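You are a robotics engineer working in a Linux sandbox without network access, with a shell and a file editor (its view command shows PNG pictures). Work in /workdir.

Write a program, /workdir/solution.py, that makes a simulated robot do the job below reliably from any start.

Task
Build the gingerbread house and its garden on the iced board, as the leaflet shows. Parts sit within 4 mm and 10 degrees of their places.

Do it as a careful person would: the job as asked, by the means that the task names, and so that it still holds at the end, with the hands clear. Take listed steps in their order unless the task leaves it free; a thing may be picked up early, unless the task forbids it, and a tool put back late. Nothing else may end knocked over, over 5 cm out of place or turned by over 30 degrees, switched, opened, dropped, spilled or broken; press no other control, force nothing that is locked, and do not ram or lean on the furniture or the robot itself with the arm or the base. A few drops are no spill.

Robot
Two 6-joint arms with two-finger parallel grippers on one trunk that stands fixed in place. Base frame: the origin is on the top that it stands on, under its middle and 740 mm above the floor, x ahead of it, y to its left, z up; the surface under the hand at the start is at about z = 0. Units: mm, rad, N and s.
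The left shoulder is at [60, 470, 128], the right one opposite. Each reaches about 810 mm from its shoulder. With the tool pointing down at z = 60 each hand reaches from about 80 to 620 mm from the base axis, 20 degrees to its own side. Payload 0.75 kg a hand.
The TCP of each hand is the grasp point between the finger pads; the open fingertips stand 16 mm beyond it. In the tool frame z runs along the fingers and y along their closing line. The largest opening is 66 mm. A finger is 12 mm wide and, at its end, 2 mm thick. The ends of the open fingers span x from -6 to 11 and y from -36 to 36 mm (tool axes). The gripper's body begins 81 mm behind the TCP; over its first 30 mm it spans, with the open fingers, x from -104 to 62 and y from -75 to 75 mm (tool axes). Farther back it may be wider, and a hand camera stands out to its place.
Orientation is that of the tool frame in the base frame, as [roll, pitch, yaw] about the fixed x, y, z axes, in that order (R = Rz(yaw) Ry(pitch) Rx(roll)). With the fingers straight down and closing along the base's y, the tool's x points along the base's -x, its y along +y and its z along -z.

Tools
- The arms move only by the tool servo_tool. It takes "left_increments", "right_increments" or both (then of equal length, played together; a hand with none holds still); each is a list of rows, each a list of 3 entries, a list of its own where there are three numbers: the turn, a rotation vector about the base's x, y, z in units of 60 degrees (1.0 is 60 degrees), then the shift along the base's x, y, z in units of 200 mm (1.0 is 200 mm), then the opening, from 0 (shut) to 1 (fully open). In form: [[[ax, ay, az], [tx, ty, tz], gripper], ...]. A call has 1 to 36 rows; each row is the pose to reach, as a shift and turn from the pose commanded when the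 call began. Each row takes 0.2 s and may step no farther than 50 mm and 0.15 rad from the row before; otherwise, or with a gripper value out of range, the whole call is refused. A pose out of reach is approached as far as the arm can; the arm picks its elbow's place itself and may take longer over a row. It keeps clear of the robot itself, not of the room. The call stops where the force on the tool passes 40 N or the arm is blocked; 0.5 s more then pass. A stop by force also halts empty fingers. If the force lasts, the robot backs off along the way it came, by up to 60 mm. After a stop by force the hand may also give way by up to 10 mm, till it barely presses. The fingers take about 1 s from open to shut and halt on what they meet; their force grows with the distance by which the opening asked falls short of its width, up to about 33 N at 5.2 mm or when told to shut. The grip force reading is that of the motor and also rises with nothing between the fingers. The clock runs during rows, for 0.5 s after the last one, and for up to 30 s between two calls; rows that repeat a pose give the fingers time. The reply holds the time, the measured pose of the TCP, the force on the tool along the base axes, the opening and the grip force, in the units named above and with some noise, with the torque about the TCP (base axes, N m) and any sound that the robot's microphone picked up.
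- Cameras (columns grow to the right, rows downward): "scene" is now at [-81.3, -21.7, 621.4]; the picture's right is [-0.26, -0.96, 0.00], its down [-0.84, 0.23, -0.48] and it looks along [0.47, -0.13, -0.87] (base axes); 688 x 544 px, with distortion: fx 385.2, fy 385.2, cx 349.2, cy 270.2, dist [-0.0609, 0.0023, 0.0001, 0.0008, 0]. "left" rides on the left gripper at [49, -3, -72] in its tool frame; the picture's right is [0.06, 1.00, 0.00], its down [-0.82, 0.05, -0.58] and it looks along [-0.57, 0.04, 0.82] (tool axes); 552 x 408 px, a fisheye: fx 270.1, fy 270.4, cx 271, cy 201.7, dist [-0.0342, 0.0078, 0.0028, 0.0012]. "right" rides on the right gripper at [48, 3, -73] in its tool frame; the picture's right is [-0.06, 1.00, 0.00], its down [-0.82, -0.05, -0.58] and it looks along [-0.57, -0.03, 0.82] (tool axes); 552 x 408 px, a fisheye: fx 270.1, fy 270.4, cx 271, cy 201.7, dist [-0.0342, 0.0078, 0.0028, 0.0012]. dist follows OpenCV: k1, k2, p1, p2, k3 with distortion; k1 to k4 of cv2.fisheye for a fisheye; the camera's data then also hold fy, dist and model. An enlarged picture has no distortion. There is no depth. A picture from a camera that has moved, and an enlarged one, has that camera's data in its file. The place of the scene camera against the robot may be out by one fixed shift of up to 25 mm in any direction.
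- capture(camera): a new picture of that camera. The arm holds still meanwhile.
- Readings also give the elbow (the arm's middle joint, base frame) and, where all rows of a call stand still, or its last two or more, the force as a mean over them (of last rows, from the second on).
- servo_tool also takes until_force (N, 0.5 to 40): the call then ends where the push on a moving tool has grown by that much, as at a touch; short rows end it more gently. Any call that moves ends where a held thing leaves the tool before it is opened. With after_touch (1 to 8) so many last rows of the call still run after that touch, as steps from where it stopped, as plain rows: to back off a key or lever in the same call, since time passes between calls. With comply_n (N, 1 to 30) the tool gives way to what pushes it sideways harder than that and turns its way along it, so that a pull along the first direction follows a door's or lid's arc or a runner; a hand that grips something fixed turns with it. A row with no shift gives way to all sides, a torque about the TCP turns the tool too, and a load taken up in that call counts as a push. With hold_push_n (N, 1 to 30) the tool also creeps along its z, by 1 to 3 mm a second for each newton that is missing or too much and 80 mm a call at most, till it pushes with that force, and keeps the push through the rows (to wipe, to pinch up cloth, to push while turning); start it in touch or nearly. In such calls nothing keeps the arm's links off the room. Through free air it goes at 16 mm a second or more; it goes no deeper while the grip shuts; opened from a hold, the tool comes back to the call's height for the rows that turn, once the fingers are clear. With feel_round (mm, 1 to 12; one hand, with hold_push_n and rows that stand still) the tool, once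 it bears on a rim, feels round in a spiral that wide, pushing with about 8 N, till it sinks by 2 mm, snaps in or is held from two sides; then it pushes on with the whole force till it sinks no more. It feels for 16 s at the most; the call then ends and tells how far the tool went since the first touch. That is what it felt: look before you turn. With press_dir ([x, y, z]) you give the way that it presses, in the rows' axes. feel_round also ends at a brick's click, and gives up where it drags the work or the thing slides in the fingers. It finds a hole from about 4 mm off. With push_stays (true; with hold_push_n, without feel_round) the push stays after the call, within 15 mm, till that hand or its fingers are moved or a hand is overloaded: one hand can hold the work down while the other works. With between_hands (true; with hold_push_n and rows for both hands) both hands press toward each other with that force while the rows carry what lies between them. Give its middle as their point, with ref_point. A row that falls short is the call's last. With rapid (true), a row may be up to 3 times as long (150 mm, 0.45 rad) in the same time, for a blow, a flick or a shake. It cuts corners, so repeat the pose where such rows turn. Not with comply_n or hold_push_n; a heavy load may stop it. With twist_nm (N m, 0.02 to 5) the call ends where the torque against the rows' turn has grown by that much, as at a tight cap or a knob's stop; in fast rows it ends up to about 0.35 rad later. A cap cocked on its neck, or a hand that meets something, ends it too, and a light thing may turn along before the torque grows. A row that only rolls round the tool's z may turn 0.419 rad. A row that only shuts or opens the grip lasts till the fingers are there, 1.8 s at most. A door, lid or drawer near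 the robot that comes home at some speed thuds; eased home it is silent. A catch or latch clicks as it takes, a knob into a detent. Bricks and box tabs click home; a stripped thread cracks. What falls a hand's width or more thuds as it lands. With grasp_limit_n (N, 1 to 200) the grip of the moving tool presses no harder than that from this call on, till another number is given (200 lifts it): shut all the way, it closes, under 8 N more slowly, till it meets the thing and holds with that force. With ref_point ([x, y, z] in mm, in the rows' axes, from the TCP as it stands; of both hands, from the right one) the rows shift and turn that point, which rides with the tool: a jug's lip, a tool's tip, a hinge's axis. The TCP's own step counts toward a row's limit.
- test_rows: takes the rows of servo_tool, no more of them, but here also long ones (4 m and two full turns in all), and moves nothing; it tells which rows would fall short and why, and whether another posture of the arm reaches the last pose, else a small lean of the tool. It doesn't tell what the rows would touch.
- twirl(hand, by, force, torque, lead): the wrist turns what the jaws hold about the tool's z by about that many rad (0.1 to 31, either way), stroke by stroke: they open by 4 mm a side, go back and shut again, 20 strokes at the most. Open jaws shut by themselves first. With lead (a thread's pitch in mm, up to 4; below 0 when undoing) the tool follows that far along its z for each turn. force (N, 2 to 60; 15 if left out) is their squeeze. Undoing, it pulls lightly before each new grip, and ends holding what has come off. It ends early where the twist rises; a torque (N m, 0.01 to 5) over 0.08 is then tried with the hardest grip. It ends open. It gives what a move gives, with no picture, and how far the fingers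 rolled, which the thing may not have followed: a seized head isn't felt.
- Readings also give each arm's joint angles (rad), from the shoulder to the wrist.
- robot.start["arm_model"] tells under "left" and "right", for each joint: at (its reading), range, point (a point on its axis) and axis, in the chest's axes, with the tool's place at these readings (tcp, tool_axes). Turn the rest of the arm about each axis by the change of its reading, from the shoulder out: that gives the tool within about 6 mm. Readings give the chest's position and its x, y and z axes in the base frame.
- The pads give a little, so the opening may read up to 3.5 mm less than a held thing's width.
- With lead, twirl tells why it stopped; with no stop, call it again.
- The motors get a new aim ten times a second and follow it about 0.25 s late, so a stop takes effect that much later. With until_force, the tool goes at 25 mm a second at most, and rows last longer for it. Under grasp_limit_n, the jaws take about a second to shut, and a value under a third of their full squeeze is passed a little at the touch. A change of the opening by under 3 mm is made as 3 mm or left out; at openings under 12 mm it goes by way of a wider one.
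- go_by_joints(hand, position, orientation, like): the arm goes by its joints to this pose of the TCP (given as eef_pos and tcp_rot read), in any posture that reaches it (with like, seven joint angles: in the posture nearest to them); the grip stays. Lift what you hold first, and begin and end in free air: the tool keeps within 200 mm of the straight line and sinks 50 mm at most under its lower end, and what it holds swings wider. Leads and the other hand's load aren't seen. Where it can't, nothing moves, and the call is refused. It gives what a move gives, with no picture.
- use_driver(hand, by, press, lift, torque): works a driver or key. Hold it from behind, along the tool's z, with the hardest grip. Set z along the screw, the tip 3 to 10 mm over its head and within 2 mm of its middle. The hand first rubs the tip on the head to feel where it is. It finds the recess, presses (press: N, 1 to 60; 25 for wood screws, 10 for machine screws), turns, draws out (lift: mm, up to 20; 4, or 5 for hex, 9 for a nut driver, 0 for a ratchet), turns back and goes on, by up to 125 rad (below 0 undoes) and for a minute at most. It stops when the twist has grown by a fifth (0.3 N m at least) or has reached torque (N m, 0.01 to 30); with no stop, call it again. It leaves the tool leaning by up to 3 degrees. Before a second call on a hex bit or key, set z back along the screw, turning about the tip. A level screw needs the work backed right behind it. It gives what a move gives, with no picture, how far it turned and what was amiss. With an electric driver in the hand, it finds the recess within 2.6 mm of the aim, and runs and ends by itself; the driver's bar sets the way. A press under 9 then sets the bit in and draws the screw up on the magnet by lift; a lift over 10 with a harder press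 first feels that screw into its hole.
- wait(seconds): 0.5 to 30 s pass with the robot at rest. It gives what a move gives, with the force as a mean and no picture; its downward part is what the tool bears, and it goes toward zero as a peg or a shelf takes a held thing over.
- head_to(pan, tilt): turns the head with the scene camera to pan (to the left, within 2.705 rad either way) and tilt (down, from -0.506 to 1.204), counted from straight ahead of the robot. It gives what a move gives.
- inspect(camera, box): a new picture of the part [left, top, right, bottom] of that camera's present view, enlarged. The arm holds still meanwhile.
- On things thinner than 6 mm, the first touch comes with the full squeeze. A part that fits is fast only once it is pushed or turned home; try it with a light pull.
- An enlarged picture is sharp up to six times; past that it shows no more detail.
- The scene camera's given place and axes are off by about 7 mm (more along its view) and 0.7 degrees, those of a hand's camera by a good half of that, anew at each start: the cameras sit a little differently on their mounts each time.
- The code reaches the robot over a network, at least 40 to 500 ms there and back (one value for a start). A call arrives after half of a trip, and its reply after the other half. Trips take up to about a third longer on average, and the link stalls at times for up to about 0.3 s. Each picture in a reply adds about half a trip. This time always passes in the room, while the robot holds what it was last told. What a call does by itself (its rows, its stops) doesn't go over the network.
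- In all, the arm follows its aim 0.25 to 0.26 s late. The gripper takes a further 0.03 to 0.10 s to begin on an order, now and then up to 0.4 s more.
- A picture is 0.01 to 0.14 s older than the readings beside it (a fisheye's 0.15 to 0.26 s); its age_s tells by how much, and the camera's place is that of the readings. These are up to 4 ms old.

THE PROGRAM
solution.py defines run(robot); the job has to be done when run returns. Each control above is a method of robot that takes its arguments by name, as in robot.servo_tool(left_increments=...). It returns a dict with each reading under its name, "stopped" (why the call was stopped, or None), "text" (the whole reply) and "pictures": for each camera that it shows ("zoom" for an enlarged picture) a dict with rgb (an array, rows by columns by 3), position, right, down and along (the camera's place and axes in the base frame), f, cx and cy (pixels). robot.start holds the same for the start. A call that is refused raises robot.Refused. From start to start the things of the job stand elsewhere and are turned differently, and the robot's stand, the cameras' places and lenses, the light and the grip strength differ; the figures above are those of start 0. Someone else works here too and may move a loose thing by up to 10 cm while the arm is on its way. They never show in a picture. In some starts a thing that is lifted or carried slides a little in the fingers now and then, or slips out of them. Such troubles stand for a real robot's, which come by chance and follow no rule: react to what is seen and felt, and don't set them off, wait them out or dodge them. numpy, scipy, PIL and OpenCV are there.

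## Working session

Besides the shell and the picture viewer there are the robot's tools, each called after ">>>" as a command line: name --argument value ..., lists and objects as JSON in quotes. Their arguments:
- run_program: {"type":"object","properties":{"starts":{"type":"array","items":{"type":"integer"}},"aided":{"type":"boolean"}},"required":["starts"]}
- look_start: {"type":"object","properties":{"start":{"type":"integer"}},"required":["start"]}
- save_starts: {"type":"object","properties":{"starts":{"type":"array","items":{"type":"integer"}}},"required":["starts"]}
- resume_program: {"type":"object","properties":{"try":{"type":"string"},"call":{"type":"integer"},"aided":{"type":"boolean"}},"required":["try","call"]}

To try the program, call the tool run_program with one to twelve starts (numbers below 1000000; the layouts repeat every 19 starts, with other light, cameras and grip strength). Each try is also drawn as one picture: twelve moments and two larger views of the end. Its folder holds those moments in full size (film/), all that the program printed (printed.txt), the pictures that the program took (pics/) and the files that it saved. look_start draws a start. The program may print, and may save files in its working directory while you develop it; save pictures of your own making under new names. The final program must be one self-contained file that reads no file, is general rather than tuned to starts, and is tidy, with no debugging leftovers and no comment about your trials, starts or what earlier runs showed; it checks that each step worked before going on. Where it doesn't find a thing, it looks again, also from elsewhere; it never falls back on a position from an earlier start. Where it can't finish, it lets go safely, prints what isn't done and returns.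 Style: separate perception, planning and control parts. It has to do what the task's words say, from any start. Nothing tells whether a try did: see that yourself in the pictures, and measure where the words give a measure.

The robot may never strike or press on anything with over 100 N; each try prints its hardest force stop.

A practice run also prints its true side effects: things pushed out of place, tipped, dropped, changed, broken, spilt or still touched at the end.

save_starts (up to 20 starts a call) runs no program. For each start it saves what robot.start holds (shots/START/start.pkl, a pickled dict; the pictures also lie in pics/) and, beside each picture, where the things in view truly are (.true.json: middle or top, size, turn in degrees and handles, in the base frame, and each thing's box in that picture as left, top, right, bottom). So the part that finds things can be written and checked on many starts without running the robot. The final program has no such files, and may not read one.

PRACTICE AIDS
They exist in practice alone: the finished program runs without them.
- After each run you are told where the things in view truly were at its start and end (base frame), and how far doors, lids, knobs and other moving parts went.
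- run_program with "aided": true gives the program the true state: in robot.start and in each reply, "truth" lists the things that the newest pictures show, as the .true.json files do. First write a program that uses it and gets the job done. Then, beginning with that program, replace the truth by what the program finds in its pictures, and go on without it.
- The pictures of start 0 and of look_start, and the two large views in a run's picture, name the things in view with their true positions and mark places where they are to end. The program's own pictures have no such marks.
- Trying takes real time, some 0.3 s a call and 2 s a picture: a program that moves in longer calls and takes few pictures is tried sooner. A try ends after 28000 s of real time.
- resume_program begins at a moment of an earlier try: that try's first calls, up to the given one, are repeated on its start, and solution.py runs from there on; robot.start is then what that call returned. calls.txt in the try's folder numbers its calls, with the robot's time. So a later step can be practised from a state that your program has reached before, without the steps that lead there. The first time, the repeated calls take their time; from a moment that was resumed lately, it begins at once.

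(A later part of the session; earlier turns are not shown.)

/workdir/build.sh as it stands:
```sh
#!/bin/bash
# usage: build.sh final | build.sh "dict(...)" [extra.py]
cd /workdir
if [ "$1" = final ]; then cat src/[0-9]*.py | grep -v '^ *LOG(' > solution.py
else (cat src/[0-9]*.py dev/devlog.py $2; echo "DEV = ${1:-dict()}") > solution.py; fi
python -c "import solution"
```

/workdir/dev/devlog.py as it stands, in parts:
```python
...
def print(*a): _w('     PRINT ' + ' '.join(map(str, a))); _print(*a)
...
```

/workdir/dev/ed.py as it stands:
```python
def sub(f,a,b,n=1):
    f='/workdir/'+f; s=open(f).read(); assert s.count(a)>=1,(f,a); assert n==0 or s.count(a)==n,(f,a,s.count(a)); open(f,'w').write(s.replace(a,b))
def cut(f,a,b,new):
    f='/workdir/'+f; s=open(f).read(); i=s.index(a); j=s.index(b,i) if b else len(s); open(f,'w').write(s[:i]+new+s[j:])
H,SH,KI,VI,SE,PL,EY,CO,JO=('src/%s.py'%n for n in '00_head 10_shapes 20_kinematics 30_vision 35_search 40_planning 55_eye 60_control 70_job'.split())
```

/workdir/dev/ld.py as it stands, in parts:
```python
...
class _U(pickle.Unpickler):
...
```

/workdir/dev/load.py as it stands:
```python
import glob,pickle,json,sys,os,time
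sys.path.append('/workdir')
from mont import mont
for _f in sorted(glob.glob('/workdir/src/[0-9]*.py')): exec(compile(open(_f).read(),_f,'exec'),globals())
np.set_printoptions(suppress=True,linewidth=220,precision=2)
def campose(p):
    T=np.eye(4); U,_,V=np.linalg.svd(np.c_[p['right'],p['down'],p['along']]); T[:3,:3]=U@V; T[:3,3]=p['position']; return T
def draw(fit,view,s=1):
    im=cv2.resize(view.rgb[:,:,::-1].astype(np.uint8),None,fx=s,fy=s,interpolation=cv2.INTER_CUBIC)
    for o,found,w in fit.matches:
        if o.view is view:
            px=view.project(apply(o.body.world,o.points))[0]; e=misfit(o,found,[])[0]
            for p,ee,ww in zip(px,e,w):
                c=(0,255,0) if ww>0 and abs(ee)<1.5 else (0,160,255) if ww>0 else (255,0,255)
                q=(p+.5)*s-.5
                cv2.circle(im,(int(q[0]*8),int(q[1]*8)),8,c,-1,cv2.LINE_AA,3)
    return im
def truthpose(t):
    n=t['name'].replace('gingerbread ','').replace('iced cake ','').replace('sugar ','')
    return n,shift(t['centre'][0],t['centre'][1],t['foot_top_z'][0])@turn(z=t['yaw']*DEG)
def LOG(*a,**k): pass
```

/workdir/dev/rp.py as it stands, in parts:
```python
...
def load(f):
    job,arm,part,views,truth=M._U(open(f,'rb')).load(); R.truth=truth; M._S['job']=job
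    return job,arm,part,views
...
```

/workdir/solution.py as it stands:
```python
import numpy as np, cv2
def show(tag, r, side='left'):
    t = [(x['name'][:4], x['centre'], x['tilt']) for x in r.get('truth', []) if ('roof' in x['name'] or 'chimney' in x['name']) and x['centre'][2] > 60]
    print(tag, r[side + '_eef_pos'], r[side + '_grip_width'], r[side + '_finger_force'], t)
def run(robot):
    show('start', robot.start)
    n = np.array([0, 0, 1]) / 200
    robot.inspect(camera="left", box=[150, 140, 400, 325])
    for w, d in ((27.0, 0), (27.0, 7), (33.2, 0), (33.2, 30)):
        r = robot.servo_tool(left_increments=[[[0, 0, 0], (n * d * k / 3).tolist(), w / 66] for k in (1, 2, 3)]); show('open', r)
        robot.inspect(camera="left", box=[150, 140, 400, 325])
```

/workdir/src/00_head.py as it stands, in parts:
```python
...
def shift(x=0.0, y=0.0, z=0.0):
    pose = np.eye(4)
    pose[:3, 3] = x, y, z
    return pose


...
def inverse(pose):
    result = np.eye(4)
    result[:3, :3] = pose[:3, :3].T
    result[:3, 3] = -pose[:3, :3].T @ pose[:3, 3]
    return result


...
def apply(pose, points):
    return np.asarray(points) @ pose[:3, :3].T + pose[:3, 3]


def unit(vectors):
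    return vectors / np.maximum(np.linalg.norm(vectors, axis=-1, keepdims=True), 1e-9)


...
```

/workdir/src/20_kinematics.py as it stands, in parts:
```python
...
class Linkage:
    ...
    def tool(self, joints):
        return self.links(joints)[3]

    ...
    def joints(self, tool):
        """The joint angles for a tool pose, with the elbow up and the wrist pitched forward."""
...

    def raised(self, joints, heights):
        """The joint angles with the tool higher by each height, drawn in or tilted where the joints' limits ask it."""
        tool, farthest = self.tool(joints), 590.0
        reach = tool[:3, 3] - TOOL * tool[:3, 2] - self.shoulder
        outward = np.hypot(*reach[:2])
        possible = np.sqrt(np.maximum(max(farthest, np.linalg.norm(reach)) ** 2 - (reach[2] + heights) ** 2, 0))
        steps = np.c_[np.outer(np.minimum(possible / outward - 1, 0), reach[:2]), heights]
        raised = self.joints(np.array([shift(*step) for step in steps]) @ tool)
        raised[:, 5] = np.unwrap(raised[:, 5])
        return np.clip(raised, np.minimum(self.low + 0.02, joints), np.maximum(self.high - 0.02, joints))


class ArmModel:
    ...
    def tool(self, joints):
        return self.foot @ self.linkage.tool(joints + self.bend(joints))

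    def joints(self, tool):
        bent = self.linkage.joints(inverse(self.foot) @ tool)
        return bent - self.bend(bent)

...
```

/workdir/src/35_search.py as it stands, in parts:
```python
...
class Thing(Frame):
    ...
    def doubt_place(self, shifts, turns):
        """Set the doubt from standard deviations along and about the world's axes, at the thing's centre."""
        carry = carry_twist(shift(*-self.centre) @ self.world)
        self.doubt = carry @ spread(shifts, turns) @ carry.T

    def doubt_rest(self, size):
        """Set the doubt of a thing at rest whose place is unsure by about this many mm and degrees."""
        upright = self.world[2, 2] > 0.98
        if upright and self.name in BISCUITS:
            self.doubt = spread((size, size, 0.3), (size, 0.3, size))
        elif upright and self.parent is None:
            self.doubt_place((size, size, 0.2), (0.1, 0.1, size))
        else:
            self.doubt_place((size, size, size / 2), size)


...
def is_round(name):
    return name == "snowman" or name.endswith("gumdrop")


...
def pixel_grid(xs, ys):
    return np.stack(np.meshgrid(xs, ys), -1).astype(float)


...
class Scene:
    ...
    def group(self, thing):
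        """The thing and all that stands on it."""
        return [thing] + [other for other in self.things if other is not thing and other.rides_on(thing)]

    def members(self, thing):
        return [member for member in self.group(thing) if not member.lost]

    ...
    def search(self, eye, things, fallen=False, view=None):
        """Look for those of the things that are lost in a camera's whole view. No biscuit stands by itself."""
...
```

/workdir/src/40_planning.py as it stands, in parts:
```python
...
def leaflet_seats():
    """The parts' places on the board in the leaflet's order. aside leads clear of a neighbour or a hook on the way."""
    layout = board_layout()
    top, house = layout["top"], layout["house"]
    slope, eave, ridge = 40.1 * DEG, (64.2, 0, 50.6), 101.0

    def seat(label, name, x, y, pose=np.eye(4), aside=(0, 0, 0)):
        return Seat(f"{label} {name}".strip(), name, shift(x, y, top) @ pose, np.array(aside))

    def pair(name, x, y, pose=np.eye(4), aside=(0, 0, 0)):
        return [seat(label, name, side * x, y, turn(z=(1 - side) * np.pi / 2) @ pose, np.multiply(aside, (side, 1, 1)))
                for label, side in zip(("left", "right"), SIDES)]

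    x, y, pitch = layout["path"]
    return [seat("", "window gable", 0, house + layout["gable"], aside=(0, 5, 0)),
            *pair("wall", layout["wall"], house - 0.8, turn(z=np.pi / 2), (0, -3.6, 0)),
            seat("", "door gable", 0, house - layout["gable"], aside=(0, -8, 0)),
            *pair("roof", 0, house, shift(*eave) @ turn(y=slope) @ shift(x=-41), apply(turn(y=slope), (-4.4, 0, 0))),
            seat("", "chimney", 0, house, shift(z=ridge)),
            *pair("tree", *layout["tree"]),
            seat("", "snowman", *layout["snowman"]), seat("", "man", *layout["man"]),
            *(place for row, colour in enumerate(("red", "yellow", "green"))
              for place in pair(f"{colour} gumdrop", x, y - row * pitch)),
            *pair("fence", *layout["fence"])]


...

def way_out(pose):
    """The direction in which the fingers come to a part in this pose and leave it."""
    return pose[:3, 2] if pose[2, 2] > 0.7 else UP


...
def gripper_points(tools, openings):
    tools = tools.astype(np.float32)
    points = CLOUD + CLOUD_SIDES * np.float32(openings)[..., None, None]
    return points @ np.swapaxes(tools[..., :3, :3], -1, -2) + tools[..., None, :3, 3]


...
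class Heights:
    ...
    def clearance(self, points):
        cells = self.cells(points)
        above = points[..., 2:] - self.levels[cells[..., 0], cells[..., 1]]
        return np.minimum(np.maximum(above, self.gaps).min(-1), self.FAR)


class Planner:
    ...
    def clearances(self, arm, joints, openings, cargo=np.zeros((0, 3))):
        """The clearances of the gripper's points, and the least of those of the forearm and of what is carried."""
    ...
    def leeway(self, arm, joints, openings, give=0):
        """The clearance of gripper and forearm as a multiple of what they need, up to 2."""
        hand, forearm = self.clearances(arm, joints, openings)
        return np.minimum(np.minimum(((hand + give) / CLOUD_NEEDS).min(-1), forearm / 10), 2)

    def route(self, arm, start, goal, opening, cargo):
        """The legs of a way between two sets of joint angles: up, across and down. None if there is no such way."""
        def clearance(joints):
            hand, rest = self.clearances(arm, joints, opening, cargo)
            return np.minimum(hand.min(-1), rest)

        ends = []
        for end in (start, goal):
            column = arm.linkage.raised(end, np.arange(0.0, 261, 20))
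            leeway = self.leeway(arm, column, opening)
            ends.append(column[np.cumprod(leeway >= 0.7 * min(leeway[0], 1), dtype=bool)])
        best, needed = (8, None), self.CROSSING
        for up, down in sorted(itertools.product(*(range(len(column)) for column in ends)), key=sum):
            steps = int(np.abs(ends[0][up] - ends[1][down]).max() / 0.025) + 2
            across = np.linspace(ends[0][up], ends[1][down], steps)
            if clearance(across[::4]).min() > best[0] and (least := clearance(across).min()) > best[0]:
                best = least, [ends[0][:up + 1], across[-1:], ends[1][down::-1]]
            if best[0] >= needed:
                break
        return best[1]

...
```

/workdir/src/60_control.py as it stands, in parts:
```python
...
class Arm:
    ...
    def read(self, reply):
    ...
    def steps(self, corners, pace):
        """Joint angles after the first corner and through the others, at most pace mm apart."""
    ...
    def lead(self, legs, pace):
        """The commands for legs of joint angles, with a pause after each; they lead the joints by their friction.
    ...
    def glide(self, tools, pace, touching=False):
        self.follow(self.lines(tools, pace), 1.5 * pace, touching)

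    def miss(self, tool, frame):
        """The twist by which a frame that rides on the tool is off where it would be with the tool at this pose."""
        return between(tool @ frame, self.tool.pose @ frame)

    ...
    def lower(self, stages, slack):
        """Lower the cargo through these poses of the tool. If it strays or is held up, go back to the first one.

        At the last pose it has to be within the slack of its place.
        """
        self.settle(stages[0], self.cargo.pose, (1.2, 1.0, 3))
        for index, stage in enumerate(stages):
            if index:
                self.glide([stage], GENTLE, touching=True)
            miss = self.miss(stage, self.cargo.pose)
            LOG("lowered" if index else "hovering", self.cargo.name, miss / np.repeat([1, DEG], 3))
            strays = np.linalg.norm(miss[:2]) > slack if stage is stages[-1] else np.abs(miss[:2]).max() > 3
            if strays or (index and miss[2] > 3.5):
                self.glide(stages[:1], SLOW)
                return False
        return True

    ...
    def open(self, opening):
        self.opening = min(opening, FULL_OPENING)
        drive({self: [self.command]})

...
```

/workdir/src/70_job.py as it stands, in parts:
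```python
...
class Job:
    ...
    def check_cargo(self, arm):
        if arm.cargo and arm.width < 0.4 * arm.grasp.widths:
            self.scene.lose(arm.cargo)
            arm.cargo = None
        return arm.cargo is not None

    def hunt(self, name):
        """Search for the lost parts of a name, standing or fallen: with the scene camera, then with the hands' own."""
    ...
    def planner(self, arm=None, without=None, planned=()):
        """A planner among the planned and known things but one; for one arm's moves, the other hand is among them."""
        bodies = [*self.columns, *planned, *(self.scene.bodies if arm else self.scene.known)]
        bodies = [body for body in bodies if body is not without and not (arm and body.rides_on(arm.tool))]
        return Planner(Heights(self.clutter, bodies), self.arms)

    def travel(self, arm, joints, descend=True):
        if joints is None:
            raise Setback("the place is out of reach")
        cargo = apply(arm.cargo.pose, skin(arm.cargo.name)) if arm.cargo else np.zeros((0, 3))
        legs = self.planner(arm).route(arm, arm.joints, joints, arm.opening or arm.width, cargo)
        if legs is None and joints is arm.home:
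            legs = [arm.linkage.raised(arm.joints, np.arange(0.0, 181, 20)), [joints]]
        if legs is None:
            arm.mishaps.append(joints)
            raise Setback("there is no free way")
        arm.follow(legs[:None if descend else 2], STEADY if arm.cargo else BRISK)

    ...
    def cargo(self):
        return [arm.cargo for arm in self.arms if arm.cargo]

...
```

```bash
cd /workdir; ls runs/028_start104/state runs/028_start104/shots | tr '\n' ' '; cat dev/ld.py; cat dev/hov.py | head -40
```

```text
runs/028_start104/shots: 001.pkl 002.pkl 003.pkl 004.pkl 005.pkl 006.pkl 007.pkl 008.pkl 009.pkl 010.pkl 011.pkl 012.pkl 013.pkl 033.pkl 034.pkl 035.pkl 036.pkl 039.pkl 040.pkl 041.pkl 042.pkl 045.pkl 046.pkl 047.pkl 048.pkl 053.pkl 055.pkl 057.pkl 059.pkl 062.pkl 064.pkl 066.pkl 068.pkl 070.pkl 074.pkl 076.pkl 078.pkl 080.pkl 085.pkl 087.pkl 089.pkl 091.pkl 097.pkl 099.pkl 101.pkl 103.pkl 109.pkl 111.pkl 113.pkl 115.pkl 119.pkl 121.pkl 123.pkl 125.pkl 129.pkl 131.pkl 133.pkl 135.pkl 139.pkl 140.pkl 141.pkl 142.pkl 144.pkl 146.pkl 148.pkl 152.pkl 154.pkl 156.pkl 158.pkl 162.pkl 164.pkl 166.pkl 168.pkl 172.pkl 174.pkl 176.pkl 178.pkl 182.pkl 184.pkl 186.pkl 188.pkl 192.pkl 194.pkl 196.pkl 198.pkl 202.pkl 204.pkl 206.pkl 208.pkl 212.pkl 214.pkl 216.pkl 218.pkl 222.pkl 224.pkl 226.pkl 228.pkl 231.pkl 233.pkl 235.pkl 237.pkl 240.pkl 242.pkl 244.pkl 246.pkl 250.pkl 252.pkl 254.pkl 256.pkl  runs/028_start104/state: 108.pkl 133.pkl 160.pkl 170.pkl 197.pkl 233.pkl 261.pkl 291.pkl 321.pkl 350.pkl 377.pkl 403.pkl 424.pkl 448.pkl 474.pkl 501.pkl 527.pkl 554.pkl 580.pkl 608.pkl 634.pkl 662.pkl 690.pkl 717.pkl 761.pkl 81.pkl exec(open('/workdir/dev/load.py').read())
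class _U(pickle.Unpickler):
    def persistent_load(s, k):
        if k.startswith('class '): return globals()[k[6:]]
        return {'robot': None, 'cv2': cv2, 'fisheye': cv2.fisheye}.get(k) if k in ('robot','cv2','fisheye') else SHAPES[k]
def state(run, call): return _U(open('/workdir/runs/%s/state/%d.pkl' % (run, call), 'rb')).load()
# hov.py variant globs : error of the held part at hover, replayed
import sys
from rp import *
import collections, multiprocessing as mp
variant=sys.argv[1]
def truerr(job,part):
    T=R.truth; b=[t for t in T if 'board' in t['name']]; c=[t for t in T if t['name'].endswith(part.name)]
    if not b or not c: return None
    B=shift(*b[0]['centre'][:2])@turn(z=b[0]['yaw']*DEG); mine=apply(inverse(job.scene.board.world),part.centre)
    P=[apply(inverse(B),t['centre']) for t in c]; p=min(P,key=lambda p:np.linalg.norm(p-mine))
    return mine-p
def one(a):
    name,f=a
    try: job,arm,part,views=load(f)
    except ValueError: return
    if len(views)<2 or not isinstance(arm,M.Arm): return
    if (part.parent is not arm.tool)==(WHEN=='hovering'): return
    d=min(np.linalg.norm(part.centre-apply(job.goal_of(s),part.shape.centre)) for s in job.seats if s.name==part.name)
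    if d>25: return
    if not (part.name in NAMES): return
    e0=truerr(job,part)
    if e0 is None: return
    st=pickle.dumps((part.pose,part.doubt,arm.tool.pose,arm.tool.doubt)); out=[e0]
    for v in VARS:
        part.pose,part.doubt,arm.tool.pose,arm.tool.doubt=pickle.loads(st)
        with v():
            job.locate(arm,part,views)
        out.append(truerr(job,part))
    return name,part.name,np.array(out)
import contextlib,re
def hovers(globs):
    for g in globs:
        for d in sorted(glob.glob('/workdir/runs/'+g)):
            L=[l for l in open(d+'/log.txt') if ' seek ' not in l and ' settle ' not in l]
            for a,b in zip(L,L[1:]):
                if (m:=re.search(r'locate (.*?) (True|None).* #(\d+) ',a)) and ' %s '%WHEN in b and m.group(1) in NAMES:
                    yield os.path.basename(d)+':'+m.group(3),d+'/shots/%03d.pkl'%int(m.group(3))

@contextlib.contextmanager
def plain(): yield
```

```bash
cd /workdir; ./build.sh "dict()"; cat > dev/t41.py <<'E'
exec(open('/workdir/dev/ld.py').read())
np.set_printoptions(precision=1,suppress=True,linewidth=200)
job,arm,part,views,T=_U(open('/workdir/runs/028_start104/shots/198.pkl','rb')).load()
print(arm.side, arm.tool.pose, arm.opening, arm.width)
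pl=job.planner(arm)
legs=pl.route(arm,arm.joints,arm.home,arm.opening,np.zeros((0,3)))
print([len(l) for l in legs])
cmds=arm.lead(legs,BRISK)[0]
path=[arm.joints]
for leg in legs: path+=arm.steps([path[-1],*leg],BRISK)+[leg[-1]]
B=inverse(job.scene.board.world)
for q in path[:12]:
    h,r=pl.clearances(arm,q,arm.opening); t=arm.model.tool(q); P=gripper_points(t,arm.opening)
    k=h.argmin()
    d=[min(th.shape.clearance(apply(inverse(th.world),P))) for th in job.scene.members(job.scene.board) if th.name in('roof','chimney')]
    print(apply(B,t[:3,3]),'clear',h.min().round(1),CLOUD[k],apply(B,P[k]),'arm',r.round(1),'lee',pl.leeway(arm,q,arm.opening).round(2),np.array(d))
f=open('/workdir/runs/028_start104/truth.pkl','rb')
try:
    while True:
        n,t=pickle.load(f)
        if 550<n<585: print(n,[(x['name'][-5:],x['centre']) for x in t if x['name'][-4:] in('roof','mney')])
except EOFError: pass
E
python dev/t41.py
```

```text
left [[ -0.7   0.5   0.5 288.5]
 [  0.4   0.9  -0.3 -80.4]
 [ -0.5  -0.   -0.8  67.3]
 [  0.    0.    0.    1. ]] 27.200000000000003 27.3Traceback (most recent call last):
  File "/workdir/dev/t41.py", line 7, in <module>
    print([len(l) for l in legs])
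                           ^^^^
TypeError: 'NoneType' object is not iterable
```

```bash
cd /workdir; cat > dev/t41.py <<'E'
exec(open('/workdir/dev/ld.py').read())
np.set_printoptions(precision=1,suppress=True,linewidth=200)
job,arm,part,views,T=_U(open('/workdir/runs/028_start104/shots/198.pkl','rb')).load()
print(arm.side, arm.tool.pose, arm.opening, arm.width, arm.joints)
pl=job.planner(arm)
legs=pl.route(arm,arm.joints,arm.home,arm.opening,np.zeros((0,3)))
print(legs and [len(l) for l in legs])
col=arm.linkage.raised(arm.joints, np.arange(0.0, 261, 20))
legs=[col[:10],[arm.home]]
path=[arm.joints]
for leg in legs: path+=arm.steps([path[-1],*leg],BRISK)+[leg[-1]]
B=inverse(job.scene.board.world)
for q in list(col)+path[10:22]:
    h,r=pl.clearances(arm,q,arm.opening); t=arm.model.tool(q); P=gripper_points(t,arm.opening)
    k=h.argmin()
    d=[min(th.shape.clearance(apply(inverse(th.world),P))) for th in job.scene.members(job.scene.board) if th.name in('roof','chimney')]
    print(apply(B,t[:3,3]),'clear',h.min().round(1),CLOUD[k],apply(B,P[k]),'arm',r.round(1),'lee',pl.leeway(arm,q,arm.opening).round(2),np.array(d),(100*q).round())
f=open('/workdir/runs/028_start104/truth.pkl','rb')
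try:
    while True:
        n,t=pickle.load(f)
        if 550<n<585: print(n,[(x['name'][-5:],x['centre']) for x in t if x['name'][-4:] in('roof','mney')])
except EOFError: pass
E
python dev/t41.py
```

```text
left [[ -0.7   0.5   0.5 288.5]
 [  0.4   0.9  -0.3 -80.4]
 [ -0.5  -0.   -0.8  67.3]
 [  0.    0.    0.    1. ]] 27.200000000000003 27.3 [-1.3  0.6  1.3  0.5  0.9 -1. ]
None
[ 24.4 -25.8  67.8] clear -58.3 [-1.8  1.7 16. ] [16.  -9.5 55.3] arm 21.0 lee -29.14 [ 8.   3.6 31.9] [-127.   63.  127.   48.   88. -102.]
[ 24.4 -25.8  87.9] clear -38.3 [-1.8  1.7 16. ] [16.1 -9.4 75.3] arm 21.0 lee -19.13 [ 4.3  0.1 43.7] [-127.   61.  124.   46.   92.  -99.]
[ 24.5 -25.7 107.9] clear -18.2 [-1.8  1.7 16. ] [16.1 -9.4 95.3] arm 21.0 lee -9.12 [-0.6  6.2 44.7] [-127.   59.  120.   44.   97.  -96.]
[ 24.5 -25.7 127.9] clear 1.5 [-1.8  1.7 16. ] [ 16.2  -9.4 115.4] arm 21.0 lee 0.75 [ 2.5  9.7 47.2] [-127.   58.  116.   43.  103.  -93.]
[ 24.6 -25.7 147.9] clear 10.3 [ 8.1  1.7 16. ] [ 12.1 -16.6 130.1] arm 21.0 lee 2.0 [11.1 17.8 47.5] [-127.   56.  111.   41.  108.  -91.]
[ 24.7 -25.6 167.9] clear 21.0 [-1.8 -0.  16. ] [ 41.4 -23.5 155.3] arm 21.0 lee 2.0 [26.5 30.7 47.8] [-127.   56.  105.   40.  114.  -88.]
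[ 24.7 -25.6 187.9] clear 21.0 [-1.8 -0.  16. ] [ 41.5 -23.4 175.4] arm 21.0 lee 2.0 [41.9 43.6 49.2] [-127.   56.   99.   39.  120.  -85.]
[ 24.8 -25.6 208. ] clear 21.0 [-1.8 -0.  16. ] [ 41.6 -23.4 195.4] arm 21.0 lee 2.0 [57.3 57.  49.6] [-127.   56.   91.   38.  126.  -82.]
[ 24.9 -25.6 228. ] clear 21.0 [-1.8 -0.  16. ] [ 41.7 -23.4 215.4] arm 21.0 lee 2.0 [72.7 70.  59.5] [-127.   58.   82.   37.  134.  -79.]
[ 25.  -25.6 248. ] clear 21.0 [-1.8 -0.  16. ] [ 41.7 -23.3 235.5] arm 21.0 lee 2.0 [88.1 82.9 79.2] [-127.   60.   71.   37.  142.  -76.]
[ 18.  -27.8 268.1] clear 21.0 [-1.8 -0.  16. ] [ 34.7 -25.6 255.5] arm 21.0 lee 2.0 [99.  92.3 99.2] [-127.   59.   65.   36.  148.  -74.]
[  5.7 -31.7 288.2] clear 21.0 [-1.8 -0.  16. ] [ 22.4 -29.4 275.6] arm 21.0 lee 2.0 [106.5 113.9 119.1] [-127.   55.   65.   36.  151.  -72.]
[ -7.8 -36.  308.2] clear 21.0 [-1.8 -0.  16. ] [  9.  -33.7 295.7] arm 21.0 lee 2.0 [128.3 122.6 139.1] [-127.   51.   65.   36.  155.  -71.]
[-22.5 -40.6 328.3] clear 21.0 [-1.8 -0.  16. ] [ -5.7 -38.3 315.7] arm 21.0 lee 2.0 [135.4 147.4 159.1] [-127.   47.   65.   36.  159.  -69.]
[ 25.  -25.6 248. ] clear 21.0 [-1.8 -0.  16. ] [ 41.7 -23.3 235.5] arm 21.0 lee 2.0 [88.1 82.9 79.2] [-127.   60.   71.   37.  142.  -76.]
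[ 25.  -25.6 248. ] clear 21.0 [-1.8 -0.  16. ] [ 41.7 -23.3 235.5] arm 21.0 lee 2.0 [88.1 82.9 79.2] [-127.   60.   71.   37.  142.  -76.]
[ -5.8   2.6 255. ] clear 21.0 [-1.8 -0.  16. ] [ 10.5   5.3 241.9] arm 21.0 lee 2.0 [89.4 83.3 86.3] [-120.   55.   77.   35.  143.  -72.]
[-38.4  27.5 261.5] clear 21.0 [-1.8 -0.  16. ] [-22.7  30.4 247.8] arm 21.0 lee 2.0 [102.6 106.5  88.4] [-113.   50.   83.   33.  145.  -68.]
[-72.6  48.8 267.4] clear 21.0 [-1.8 -0.  16. ] [-57.3  51.9 253.2] arm 21.0 lee 2.0 [132.6 132.9  99. ] [-107.   44.   89.   31.  146.  -63.]
[-107.7   66.5  272.7] clear 21.0 [-1.8 -0.  16. ] [-92.9  69.7 258.1] arm 21.0 lee 2.0 [163.1 146.1 104.4] [-100.   39.   95.   29.  148.  -59.]
[-143.6   80.5  277.4] clear 21.0 [-1.8 -0.  16. ] [-129.3   83.9  262.4] arm 21.0 lee 2.0 [193.7 171.8 113.4] [-93.  34. 101.  27. 150. -55.]
[-179.8   90.9  281.5] clear 21.0 [-1.8 -0.  16. ] [-165.9   94.3  266.1] arm 21.0 lee 2.0 [224.2 198.2 139.5] [-86.  28. 107.  25. 151. -51.]
[-215.9   97.6  285. ] clear 21.0 [-1.8 -0.  16. ] [-202.3  101.   269.2] arm 21.0 lee 2.0 [254.1 224.1 164.8] [-79.  23. 113.  23. 153. -46.]
[-251.5  100.8  287.7] clear 21.0 [-1.8 -0.  16. ] [-238.3  104.1  271.7] arm 21.0 lee 2.0 [283.2 249.2 188. ] [-72.  17. 118.  21. 154. -42.]
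[-286.3  100.6  289.8] clear 21.0 [-1.8 -0.  16. ] [-273.3  103.8  273.5] arm 21.0 lee 2.0 [311.3 273.2 203.7] [-65.  12. 124.  19. 156. -38.]
[-320.    97.2  291.1] clear 21.0 [-1.8 -0.  16. ] [-307.2  100.2  274.6] arm 21.0 lee 2.0 [338.  295.9 220.4] [-58.   7. 130.  17. 157. -34.]
551 [(' roof', [373.0, -88.0, 98.0]), (' roof', [374.0, -9.0, 98.0]), ('imney', [375.0, -48.0, 135.0])]
552 [(' roof', [373.0, -88.0, 98.0]), (' roof', [374.0, -9.0, 98.0]), ('imney', [375.0, -48.0, 135.0])]
553 [(' roof', [373.0, -88.0, 98.0]), (' roof', [374.0, -9.0, 98.0]), ('imney', [375.0, -48.0, 135.0])]
554 [(' roof', [373.0, -88.0, 98.0]), (' roof', [374.0, -9.0, 98.0]), ('imney', [375.0, -48.0, 135.0])]
555 [(' roof', [373.0, -88.0, 98.0]), (' roof', [374.0, -9.0, 98.0]), ('imney', [375.0, -48.0, 135.0])]
556 [(' roof', [373.0, -88.0, 98.0]), (' roof', [374.0, -9.0, 98.0]), ('imney', [375.0, -48.0, 135.0])]
557 [(' roof', [373.0, -88.0, 98.0]), (' roof', [374.0, -9.0, 98.0]), ('imney', [375.0, -48.0, 135.0])]
558 [(' roof', [373.0, -88.0, 98.0]), (' roof', [374.0, -9.0, 98.0]), ('imney', [375.0, -48.0, 135.0])]
559 [(' roof', [373.0, -88.0, 98.0]), (' roof', [374.0, -9.0, 98.0]), ('imney', [375.0, -48.0, 135.0])]
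560 [(' roof', [373.0, -88.0, 98.0]), (' roof', [374.0, -9.0, 98.0]), ('imney', [375.0, -48.0, 135.0])]
561 [(' roof', [373.0, -88.0, 98.0]), (' roof', [374.0, -9.0, 98.0]), ('imney', [375.0, -48.0, 135.0])]
562 [(' roof', [373.0, -88.0, 98.0]), (' roof', [374.0, -9.0, 98.0]), ('imney', [375.0, -48.0, 135.0])]
563 [(' roof', [373.0, -88.0, 98.0]), (' roof', [374.0, -9.0, 98.0]), ('imney', [375.0, -48.0, 135.0])]
564 [(' roof', [373.0, -88.0, 98.0]), (' roof', [374.0, -9.0, 98.0]), ('imney', [375.0, -48.0, 135.0])]
565 [(' roof', [373.0, -88.0, 98.0]), (' roof', [374.0, -9.0, 98.0]), ('imney', [375.0, -48.0, 135.0])]
566 [(' roof', [373.0, -88.0, 98.0]), (' roof', [374.0, -9.0, 98.0]), ('imney', [375.0, -48.0, 135.0])]
567 [(' roof', [373.0, -88.0, 98.0]), (' roof', [374.0, -9.0, 98.0]), ('imney', [375.0, -48.0, 135.0])]
568 [(' roof', [373.0, -88.0, 98.0]), (' roof', [374.0, -9.0, 98.0]), ('imney', [375.0, -48.0, 135.0])]
569 [(' roof', [373.0, -88.0, 98.0]), (' roof', [374.0, -9.0, 98.0]), ('imney', [375.0, -48.0, 135.0])]
570 [(' roof', [373.0, -88.0, 98.0]), (' roof', [374.0, -9.0, 98.0]), ('imney', [375.0, -48.0, 135.0])]
571 [(' roof', [373.0, -88.0, 98.0]), (' roof', [374.0, -9.0, 98.0]), ('imney', [375.0, -48.0, 135.0])]
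572 [(' roof', [373.0, -88.0, 98.0]), (' roof', [374.0, -9.0, 98.0]), ('imney', [375.0, -48.0, 135.0])]
573 [(' roof', [373.0, -88.0, 98.0]), (' roof', [375.0, -9.0, 98.0]), ('imney', [375.0, -48.0, 135.0])]
574 [(' roof', [373.0, -88.0, 98.0]), (' roof', [375.0, -9.0, 98.0]), ('imney', [375.0, -48.0, 135.0])]
575 [(' roof', [373.0, -88.0, 98.0]), (' roof', [375.0, -9.0, 98.0]), ('imney', [375.0, -48.0, 135.0])]
576 [(' roof', [373.0, -88.0, 98.0]), (' roof', [375.0, -9.0, 98.0]), ('imney', [375.0, -48.0, 135.0])]
577 [(' roof', [376.0, -88.0, 98.0]), (' roof', [375.0, -9.0, 98.0]), ('imney', [378.0, -48.0, 135.0])]
578 [(' roof', [376.0, -88.0, 98.0]), (' roof', [375.0, -9.0, 98.0]), ('imney', [378.0, -48.0, 135.0])]
579 [(' roof', [376.0, -88.0, 98.0]), (' roof', [375.0, -9.0, 98.0]), ('imney', [378.0, -48.0, 135.0])]
580 [(' roof', [376.0, -88.0, 98.0]), (' roof', [375.0, -9.0, 98.0]), ('imney', [378.0, -48.0, 135.0])]
581 [(' roof', [376.0, -88.0, 98.0]), (' roof', [375.0, -9.0, 98.0]), ('imney', [378.0, -48.0, 135.0])]
582 [(' roof', [376.0, -88.0, 98.0]), (' roof', [375.0, -9.0, 98.0]), ('imney', [378.0, -48.0, 135.0])]
583 [(' roof', [376.0, -88.0, 98.0]), (' roof', [375.0, -9.0, 98.0]), ('imney', [378.0, -48.0, 135.0])]
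584 [(' roof', [376.0, -88.0, 98.0]), (' roof', [375.0, -9.0, 98.0]), ('imney', [378.0, -48.0, 135.0])]
```

```bash
cd /workdir; cat > dev/t42.py <<'E'
import re,glob,collections,numpy as np
D=collections.defaultdict(list)
for run in glob.glob('/workdir/runs/02[678]_*'):
    L=[l for l in open(run+'/log.txt') if ' seek ' not in l]
    for a,b in zip(L,L[1:]):
        m=re.search(r'lowered (.*?) \[(.*?)\]',a); n=re.search(r'lowered (.*?) \[(.*?)\]',b)
        if m and n: D[n.group(1).split()[-1]].append(np.array(n.group(2).split(),float))
for k,v in D.items():
    v=np.array(v); print('%-8s n=%3d z mean %.1f sd %.1f  >1.3: %d >1.5: %d >1.9: %d >2.6: %d'%(k,len(v),v[:,2].mean(),v[:,2].std(),*[(v[:,2]>t).sum() for t in(1.3,1.5,1.9,2.6)]))
E
python dev/t42.py; cat dev/gum.py | head -30
```

```text
gable    n= 75 z mean 0.4 sd 1.3  >1.3: 14 >1.5: 13 >1.9: 11 >2.6: 5
wall     n= 76 z mean 0.7 sd 0.6  >1.3: 8 >1.5: 7 >1.9: 5 >2.6: 1
roof     n= 85 z mean -0.2 sd 1.0  >1.3: 3 >1.5: 2 >1.9: 2 >2.6: 1
chimney  n= 38 z mean 0.8 sd 1.1  >1.3: 9 >1.5: 8 >1.9: 8 >2.6: 4
tree     n= 71 z mean 0.3 sd 0.5  >1.3: 3 >1.5: 3 >1.9: 0 >2.6: 0
snowman  n= 40 z mean 0.7 sd 0.4  >1.3: 2 >1.5: 2 >1.9: 1 >2.6: 0
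man      n= 35 z mean 0.6 sd 0.9  >1.3: 6 >1.5: 6 >1.9: 5 >2.6: 2
gumdrop  n=221 z mean 0.7 sd 0.6  >1.3: 26 >1.5: 18 >1.9: 6 >2.6: 1
fence    n= 71 z mean 0.9 sd 0.8  >1.3: 15 >1.5: 8 >1.9: 5 >2.6: 4
exec(open('/workdir/dev/ld.py').read())
import sys,glob,re,collections
np.set_printoptions(precision=2,suppress=True,linewidth=200)
Rr=[]
for g in sys.argv[1:]:
  for run in sorted(glob.glob('/workdir/runs/'+g)):
    T={}
    try:
        f=open(run+'/truth.pkl','rb')
        while True: n,t=pickle.load(f); T[n]=t
    except (EOFError,FileNotFoundError): pass
    c=None
    for l in open(run+'/log.txt'):
        if m:=re.match(r' *\d+ c(\d+) step (.*)',l): label=m.group(2).strip()
        if m:=re.match(r' *\d+ c(\d+) plan (.*?) (left|right) (\w+) [\d.]+ \[(.*?)\]',l): G=from_twist(np.array(m.group(5).split(),float)); kind=m.group(4); side=m.group(3)
        if m:=re.match(r' *\d+ c(\d+) lowered (.*?) \[(.*?)\]',l): c=int(m.group(1)); low=np.array(m.group(3).split(),float)
        if (m:=re.match(r' *\d+ c(\d+) placed (.*?) \[(.*?)\]',l)) and kind=='seat' and c and 'gumdrop' in m.group(2):
            name=m.group(2); seat=next((s for s in leaflet_seats() if s.label==label),None); out=[]
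            if not seat: continue
            for n in (c,c+1,c+2):
                b=[t for t in T.get(n,[]) if 'board' in t['name']]
                if not b: continue
                S=shift(*b[0]['centre'][:2])@turn(z=b[0]['yaw']*DEG)@shift(*seat.pose[:2,3]); P=[np.r_[apply(inverse(S),t['centre']),t['tilt']] for t in T[n] if t['name'].endswith(name)]
                P=[p for p in P if np.linalg.norm(p[:2])<15]; out+=P[:1]
            if len(out)==3:
                Rr.append((label,side,*out,low))
                if np.hypot(*out[0][:2])>2.0 or out[2][3]>1 or out[0][2]>24: print(run[-11:],label,side,'low',low[:3],*[o.round(1) for o in out])
for key in sorted({r[:2] for r in Rr}):
    A=np.array([r[2:5] for r in Rr if r[:2]==key]); print(key,len(A),'before',A[:,0].mean(0),A[:,0].std(0),'after',A[:,2].mean(0),A[:,2].std(0))
```

```bash
cd /workdir; cp -r src src_bak7; cat > /tmp/e1.py <<'E'
exec(open('/workdir/dev/ed.py').read())
sub(KI,'''    def raised(self, joints, heights):
        """The joint angles with the tool higher by each height, drawn in or tilted where the joints' limits ask it."""
        tool, farthest = self.tool(joints), 590.0
''','''    def raised(self, joints, heights, aside=(0, 0)):
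        """The joint angles with the tool higher by each height, drawn in or tilted where the joints' limits ask it."""
        tool, farthest = shift(*aside) @ self.tool(joints), 590.0
''')
sub(PL,'''    def route(self, arm, start, goal, opening, cargo):
''','''    def column(self, arm, joints, opening, cargo):
        """Joint angles from a posture straight up, with a step aside at first if things are near."""
        asides = pixel_grid(*[np.arange(-8, 9, 4)] * 2).reshape(-1, 2)
        columns = np.array([arm.linkage.raised(joints, np.arange(20.0, 261, 20), aside) for aside in asides])
        hand, rest = self.clearances(arm, columns, opening, cargo)
        margins = np.minimum((hand - CLOUD_NEEDS).min(-1), rest - 2).clip(-5, 5).sum(1)
        return np.r_[joints[None], columns[(margins - 0.3 * np.linalg.norm(asides, axis=1)).argmax()]]

    def route(self, arm, start, goal, opening, cargo):
''')
sub(PL,'''            column = arm.linkage.raised(end, np.arange(0.0, 261, 20))
            leeway = self.leeway(arm, column, opening)
            ends.append(column[np.cumprod(leeway >= 0.7 * min(leeway[0], 1), dtype=bool)])
''','''            column = self.column(arm, end, opening, cargo)
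            leeway = self.leeway(arm, column, opening)
            is_free = leeway >= 0.7 * np.clip(leeway[0], 0, 1)
            is_free[0] |= end is start
            ends.append(column[is_free.cumprod(dtype=bool)])
''')
sub(JO,'''        legs = self.planner(arm).route(arm, arm.joints, joints, arm.opening or arm.width, cargo)
        if legs is None and joints is arm.home:
            legs = [arm.linkage.raised(arm.joints, np.arange(0.0, 181, 20)), [joints]]
''','''        planner, opening = self.planner(arm), arm.opening or arm.width
        legs = planner.route(arm, arm.joints, joints, opening, cargo)
        if legs is None and joints is arm.home:
            legs = [planner.column(arm, arm.joints, opening, cargo)[:10], [joints]]
''')
sub(PL,'seat("", "chimney", 0, house, shift(z=ridge))','seat("", "chimney", 0, house - 0.8, shift(z=ridge))')
sub(PL,'''def way_out(pose):''','''def loosening(name):
    """How far the fingers open at first round a part that isn't held by icing, as one of them may drag it along."""
    return {"roof": 3.6, "chimney": 6.3}.get(name)


def way_out(pose):''')
sub(JO,'''        arm.cargo = None
        arm.open(arm.grasp.widths + 2 * FINGER_GAP)
        arm.glide([shift(*way) @ arm.tool.pose], SLOW)
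''','''        """Let go of the cargo and draw back along the way."""
        gap, clear, arm.cargo = loosening(arm.cargo.name), shift(*way) @ arm.tool.pose, None
        if gap:
            arm.open(arm.width + gap)
            arm.glide([shift(*6 * unit(way)) @ arm.tool.pose], GENTLE)
        arm.open(arm.grasp.widths + 2 * FINGER_GAP)
        arm.glide([clear], SLOW)
''')
sub(SE,'''            self.doubt_place((size, size, size / 2), size)
''','''            self.doubt_place((size, size, size / (4 if self.parent else 2)), size)
''')
sub(CO,'''            strays = np.linalg.norm(miss[:2]) > slack if stage is stages[-1] else np.abs(miss[:2]).max() > 3
            if strays or (index and miss[2] > 3.5):
''','''            last = stage is stages[-1]
            strays = np.linalg.norm(miss[:2]) > slack if last else np.abs(miss[:2]).max() > 3
            if strays or (index and miss[2] > (slack - 0.5 if last and is_round(self.cargo.name) else 3.5)):
''')
E
python /tmp/e1.py; grep -n "release(" src/*.py; sed -n '/def hand_over/,/def carry_out/p' src/70_job.py
```

```text
src/70_job.py:247:    def release(self, arm, way):
src/70_job.py:297:        self.release(arm, arm.grasp.lifts * way)
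src/70_job.py:307:        self.release(giver, -60 * giver.tool.pose[:3, 2])
src/70_job.py:360:            self.release(arm, 60 * UP)
    def hand_over(self, plan):
        giver, part = plan.arm, plan.arm.cargo
        self.travel(giver, giver.joints_for(plan.goal @ inverse(part.pose)))
        self.look_at_cargo(giver, plan.goal, self.sight_both)
        self.take(plan.taker, part, plan.taking, -60 * (part.world @ plan.taking.poses)[:3, 2])
        self.release(giver, -60 * giver.tool.pose[:3, 2])

    def carry_out(self, part, plan, aside=np.zeros(3)):
```

```bash
cd /workdir; cat > /tmp/e2.py <<'E'
exec(open('/workdir/dev/ed.py').read())
sub(JO,'''        gap, clear, arm.cargo = loosening(arm.cargo.name), shift(*way) @ arm.tool.pose, None
''','''        gap, arm.cargo = loosening(arm.cargo.name), None
''')
sub(JO,'''        arm.glide([clear], SLOW)
''','''        arm.glide([shift(*way) @ arm.tool.pose], SLOW)
''')
E
python /tmp/e2.py; ./build.sh "dict()"; cat > dev/t41.py <<'E'
exec(open('/workdir/dev/ld.py').read())
import time
np.set_printoptions(precision=1,suppress=True,linewidth=200)
job,arm,part,views,T=_U(open('/workdir/runs/028_start104/shots/198.pkl','rb')).load()
pl=job.planner(arm); t=time.time()
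legs=pl.route(arm,arm.joints,arm.home,arm.opening,np.zeros((0,3)))
print(time.time()-t, legs and [len(l) for l in legs])
B=inverse(job.scene.board.world)
for q in legs[0]:
    h,r=pl.clearances(arm,q,arm.opening); t=arm.model.tool(q); P=gripper_points(t,arm.opening)
    d=[min(th.shape.clearance(apply(inverse(th.world),P))) for th in job.scene.members(job.scene.board) if th.name in('roof','chimney')]
    print(apply(B,t[:3,3]),'clear',h.min().round(1),np.array(d),(100*q).round())
E
python dev/t41.py; cd dev; cat sim.py | head -70; time python sim.py 7:0 | tail -30
```

```text
0.07997965812683105 [7, 1, 1]
[ 24.4 -25.8  67.8] clear -58.3 [ 8.   3.6 31.9] [-127.   63.  127.   48.   88. -102.]
[ 32.5 -33.7  87.8] clear 6.0 [ 7.   7.9 51.5] [-129.   63.  120.   46.   95. -100.]
[ 32.5 -33.7 107.8] clear 6.0 [ 7.2 12.3 52.7] [-129.   61.  116.   45.  100.  -97.]
[ 32.6 -33.6 127.8] clear 6.8 [ 7.7 16.  55.1] [-129.   60.  112.   43.  105.  -95.]
[ 32.7 -33.6 147.8] clear 15.2 [16.3 23.9 55.5] [-129.   59.  107.   42.  110.  -92.]
[ 32.7 -33.6 167.8] clear 21.0 [31.6 36.3 55.8] [-129.   58.  101.   41.  116.  -89.]
[ 32.8 -33.6 187.9] clear 21.0 [47.  49.2 57.2] [-129.   58.   95.   39.  122.  -86.]
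"""Kinematic run of Job on the surveyed layouts: python sim.py [-v] [dx=..] layout[:errset] ..."""
from rp import *
import time
def errsets():
    f='/tmp/errs.pkl'
    if not os.path.exists(f):
        out=[]
        for d in sorted(glob.glob('/workdir/runs/0[12]*/state')):
            s=sorted(glob.glob(d+'/*.pkl'))
            try: job=M._U(open(s[0],'rb')).load()
            except Exception as e: continue
            e=[a.model.errors for a in job.arms]
            if len(e[0])==18 and not any(np.abs(e[0]-o[0])[:6].max()<0.01 for o in out): out.append(e)
        pickle.dump(out,open(f,'wb'))
    return pickle.load(open(f,'rb'))
class FA(Arm):
    def read(s,reply): s.joints=s.home.copy(); s.width=66.; s.correct(np.eye(4))
    def anchor(s): pass
    command=property(lambda s:s.joints-s.friction.lag(s.joints,np.zeros(6)))
    def rest(s): pass
    def sync(s):
        s.correct(s.correction)
        for side,f in zip(SIDES,s.fingers): f.pose=shift(y=side*s.width/2)
    def follow(s,legs,pace,touching=False):
        s.joints=np.array(legs[-1][-1]); s.width=s.opening or s.width; s.sync()
    def open(s,o): s.width=s.opening=min(o,66); s.sync()
    def shut(s,f): s.width=s.opening-2*FINGER_GAP-.5 if s.opening<66 else 57; s.opening=0; s.sync()
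M.Arm=FA
def _drive(orders,**k):
    assert len({len(c) for c in orders.values()})==1
    for a,c in orders.items(): a.rows(c); a.joints=c[-1]+a.friction.lag(c[-1],np.zeros(6)); a.sync()
M.drive=_drive
class FJ(Job):
    def take_stock(s):
        for arm in sorted(s.arms,key=s.check_cargo)*3:
            if np.abs(arm.joints-arm.home).max()>.05:
                try: s.travel(arm,arm.home)
                except Setback: pass
    def sight(s,*a): return []
    def sight_board(s,*a): return []
    def locate(s,*a,**k): return True
    def wake(s): pass
class Sc(Scene):
    def confirm(s,*a,**k): pass
    def search(s,*a,**k): pass
class RB: start={}
def make(n,k,dx=0):
    things,cl=pickle.load(open(f'/tmp/scene{n}.pkl','rb')); cl=cl.astype(np.float32)
    job=FJ(RB); job.scene=Sc()
    for nm,T in things:
        t=next(t for t in job.scene.things if t.name==nm and t.lost); t.lost=False
        if t.parent is None: t.pose=T
    job.scene.board.pose=shift(dx)@job.scene.board.pose
    class N:
        def clutter(s,p): return cl.copy()
    job.clutter=Heights.of_clutter(N(),job.columns)
    E=errsets()
    for i,a in enumerate(job.arms):
        job.scene.grippers+=[a.hand,*a.fingers]
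        a.eye=types.SimpleNamespace(frame=Frame(shift(49,0,-72)@turn(y=-.61)@turn(z=np.pi/2),parent=a.hand))
        if k: a.model.errors=E[(k-1)%len(E)][i].copy(); a.model.errors[12:14]=0
        a.sync(); a.tool.doubt=np.eye(6)
    job.head=types.SimpleNamespace(frame=Frame(shift(-78,-20,621)))
    return job
if __name__=='__main__':
    dx=0
    for spec in sys.argv[1:]:
        if spec.startswith('dx='): dx=float(spec[3:]); continue
        n,_,k=spec.partition(':'); job=make(int(n),int(k or 0),dx); out=[]; t0=time.time()
        ab=lambda l:''.join(w[0] for w in l.split())
7:0 x369 29s t:Rh3.5 
real	0m30.300s
user	0m47.274s
sys	0m2.421s
```

```bash
cd /workdir/dev; nproc; (for l in 2:1 9:2 0:3 5:4; do python sim.py $l & done; wait) 2>&1 | tail; cd ..; ./build.sh "dict()"
```

```text
2
0:3 x342 85s rg:R2.0 
5:4 x391 93s t:Rh3.2 
2:1 x219 111s s:Rt0.0 yg:Rt0.0 rg:Rt0.0 slide(0.4 right) gg:R2.1 slide(0.2 left) slide(0.0 right) 
9:2 x234 118s s:Rt0.0 rg:Lt0.0 yg:Rt0.0 slide(0.4 right) w:R3.3 t:Rh3.2 rg:Lt2.7 slide(0.0 left) slide(0.0 right) 
```

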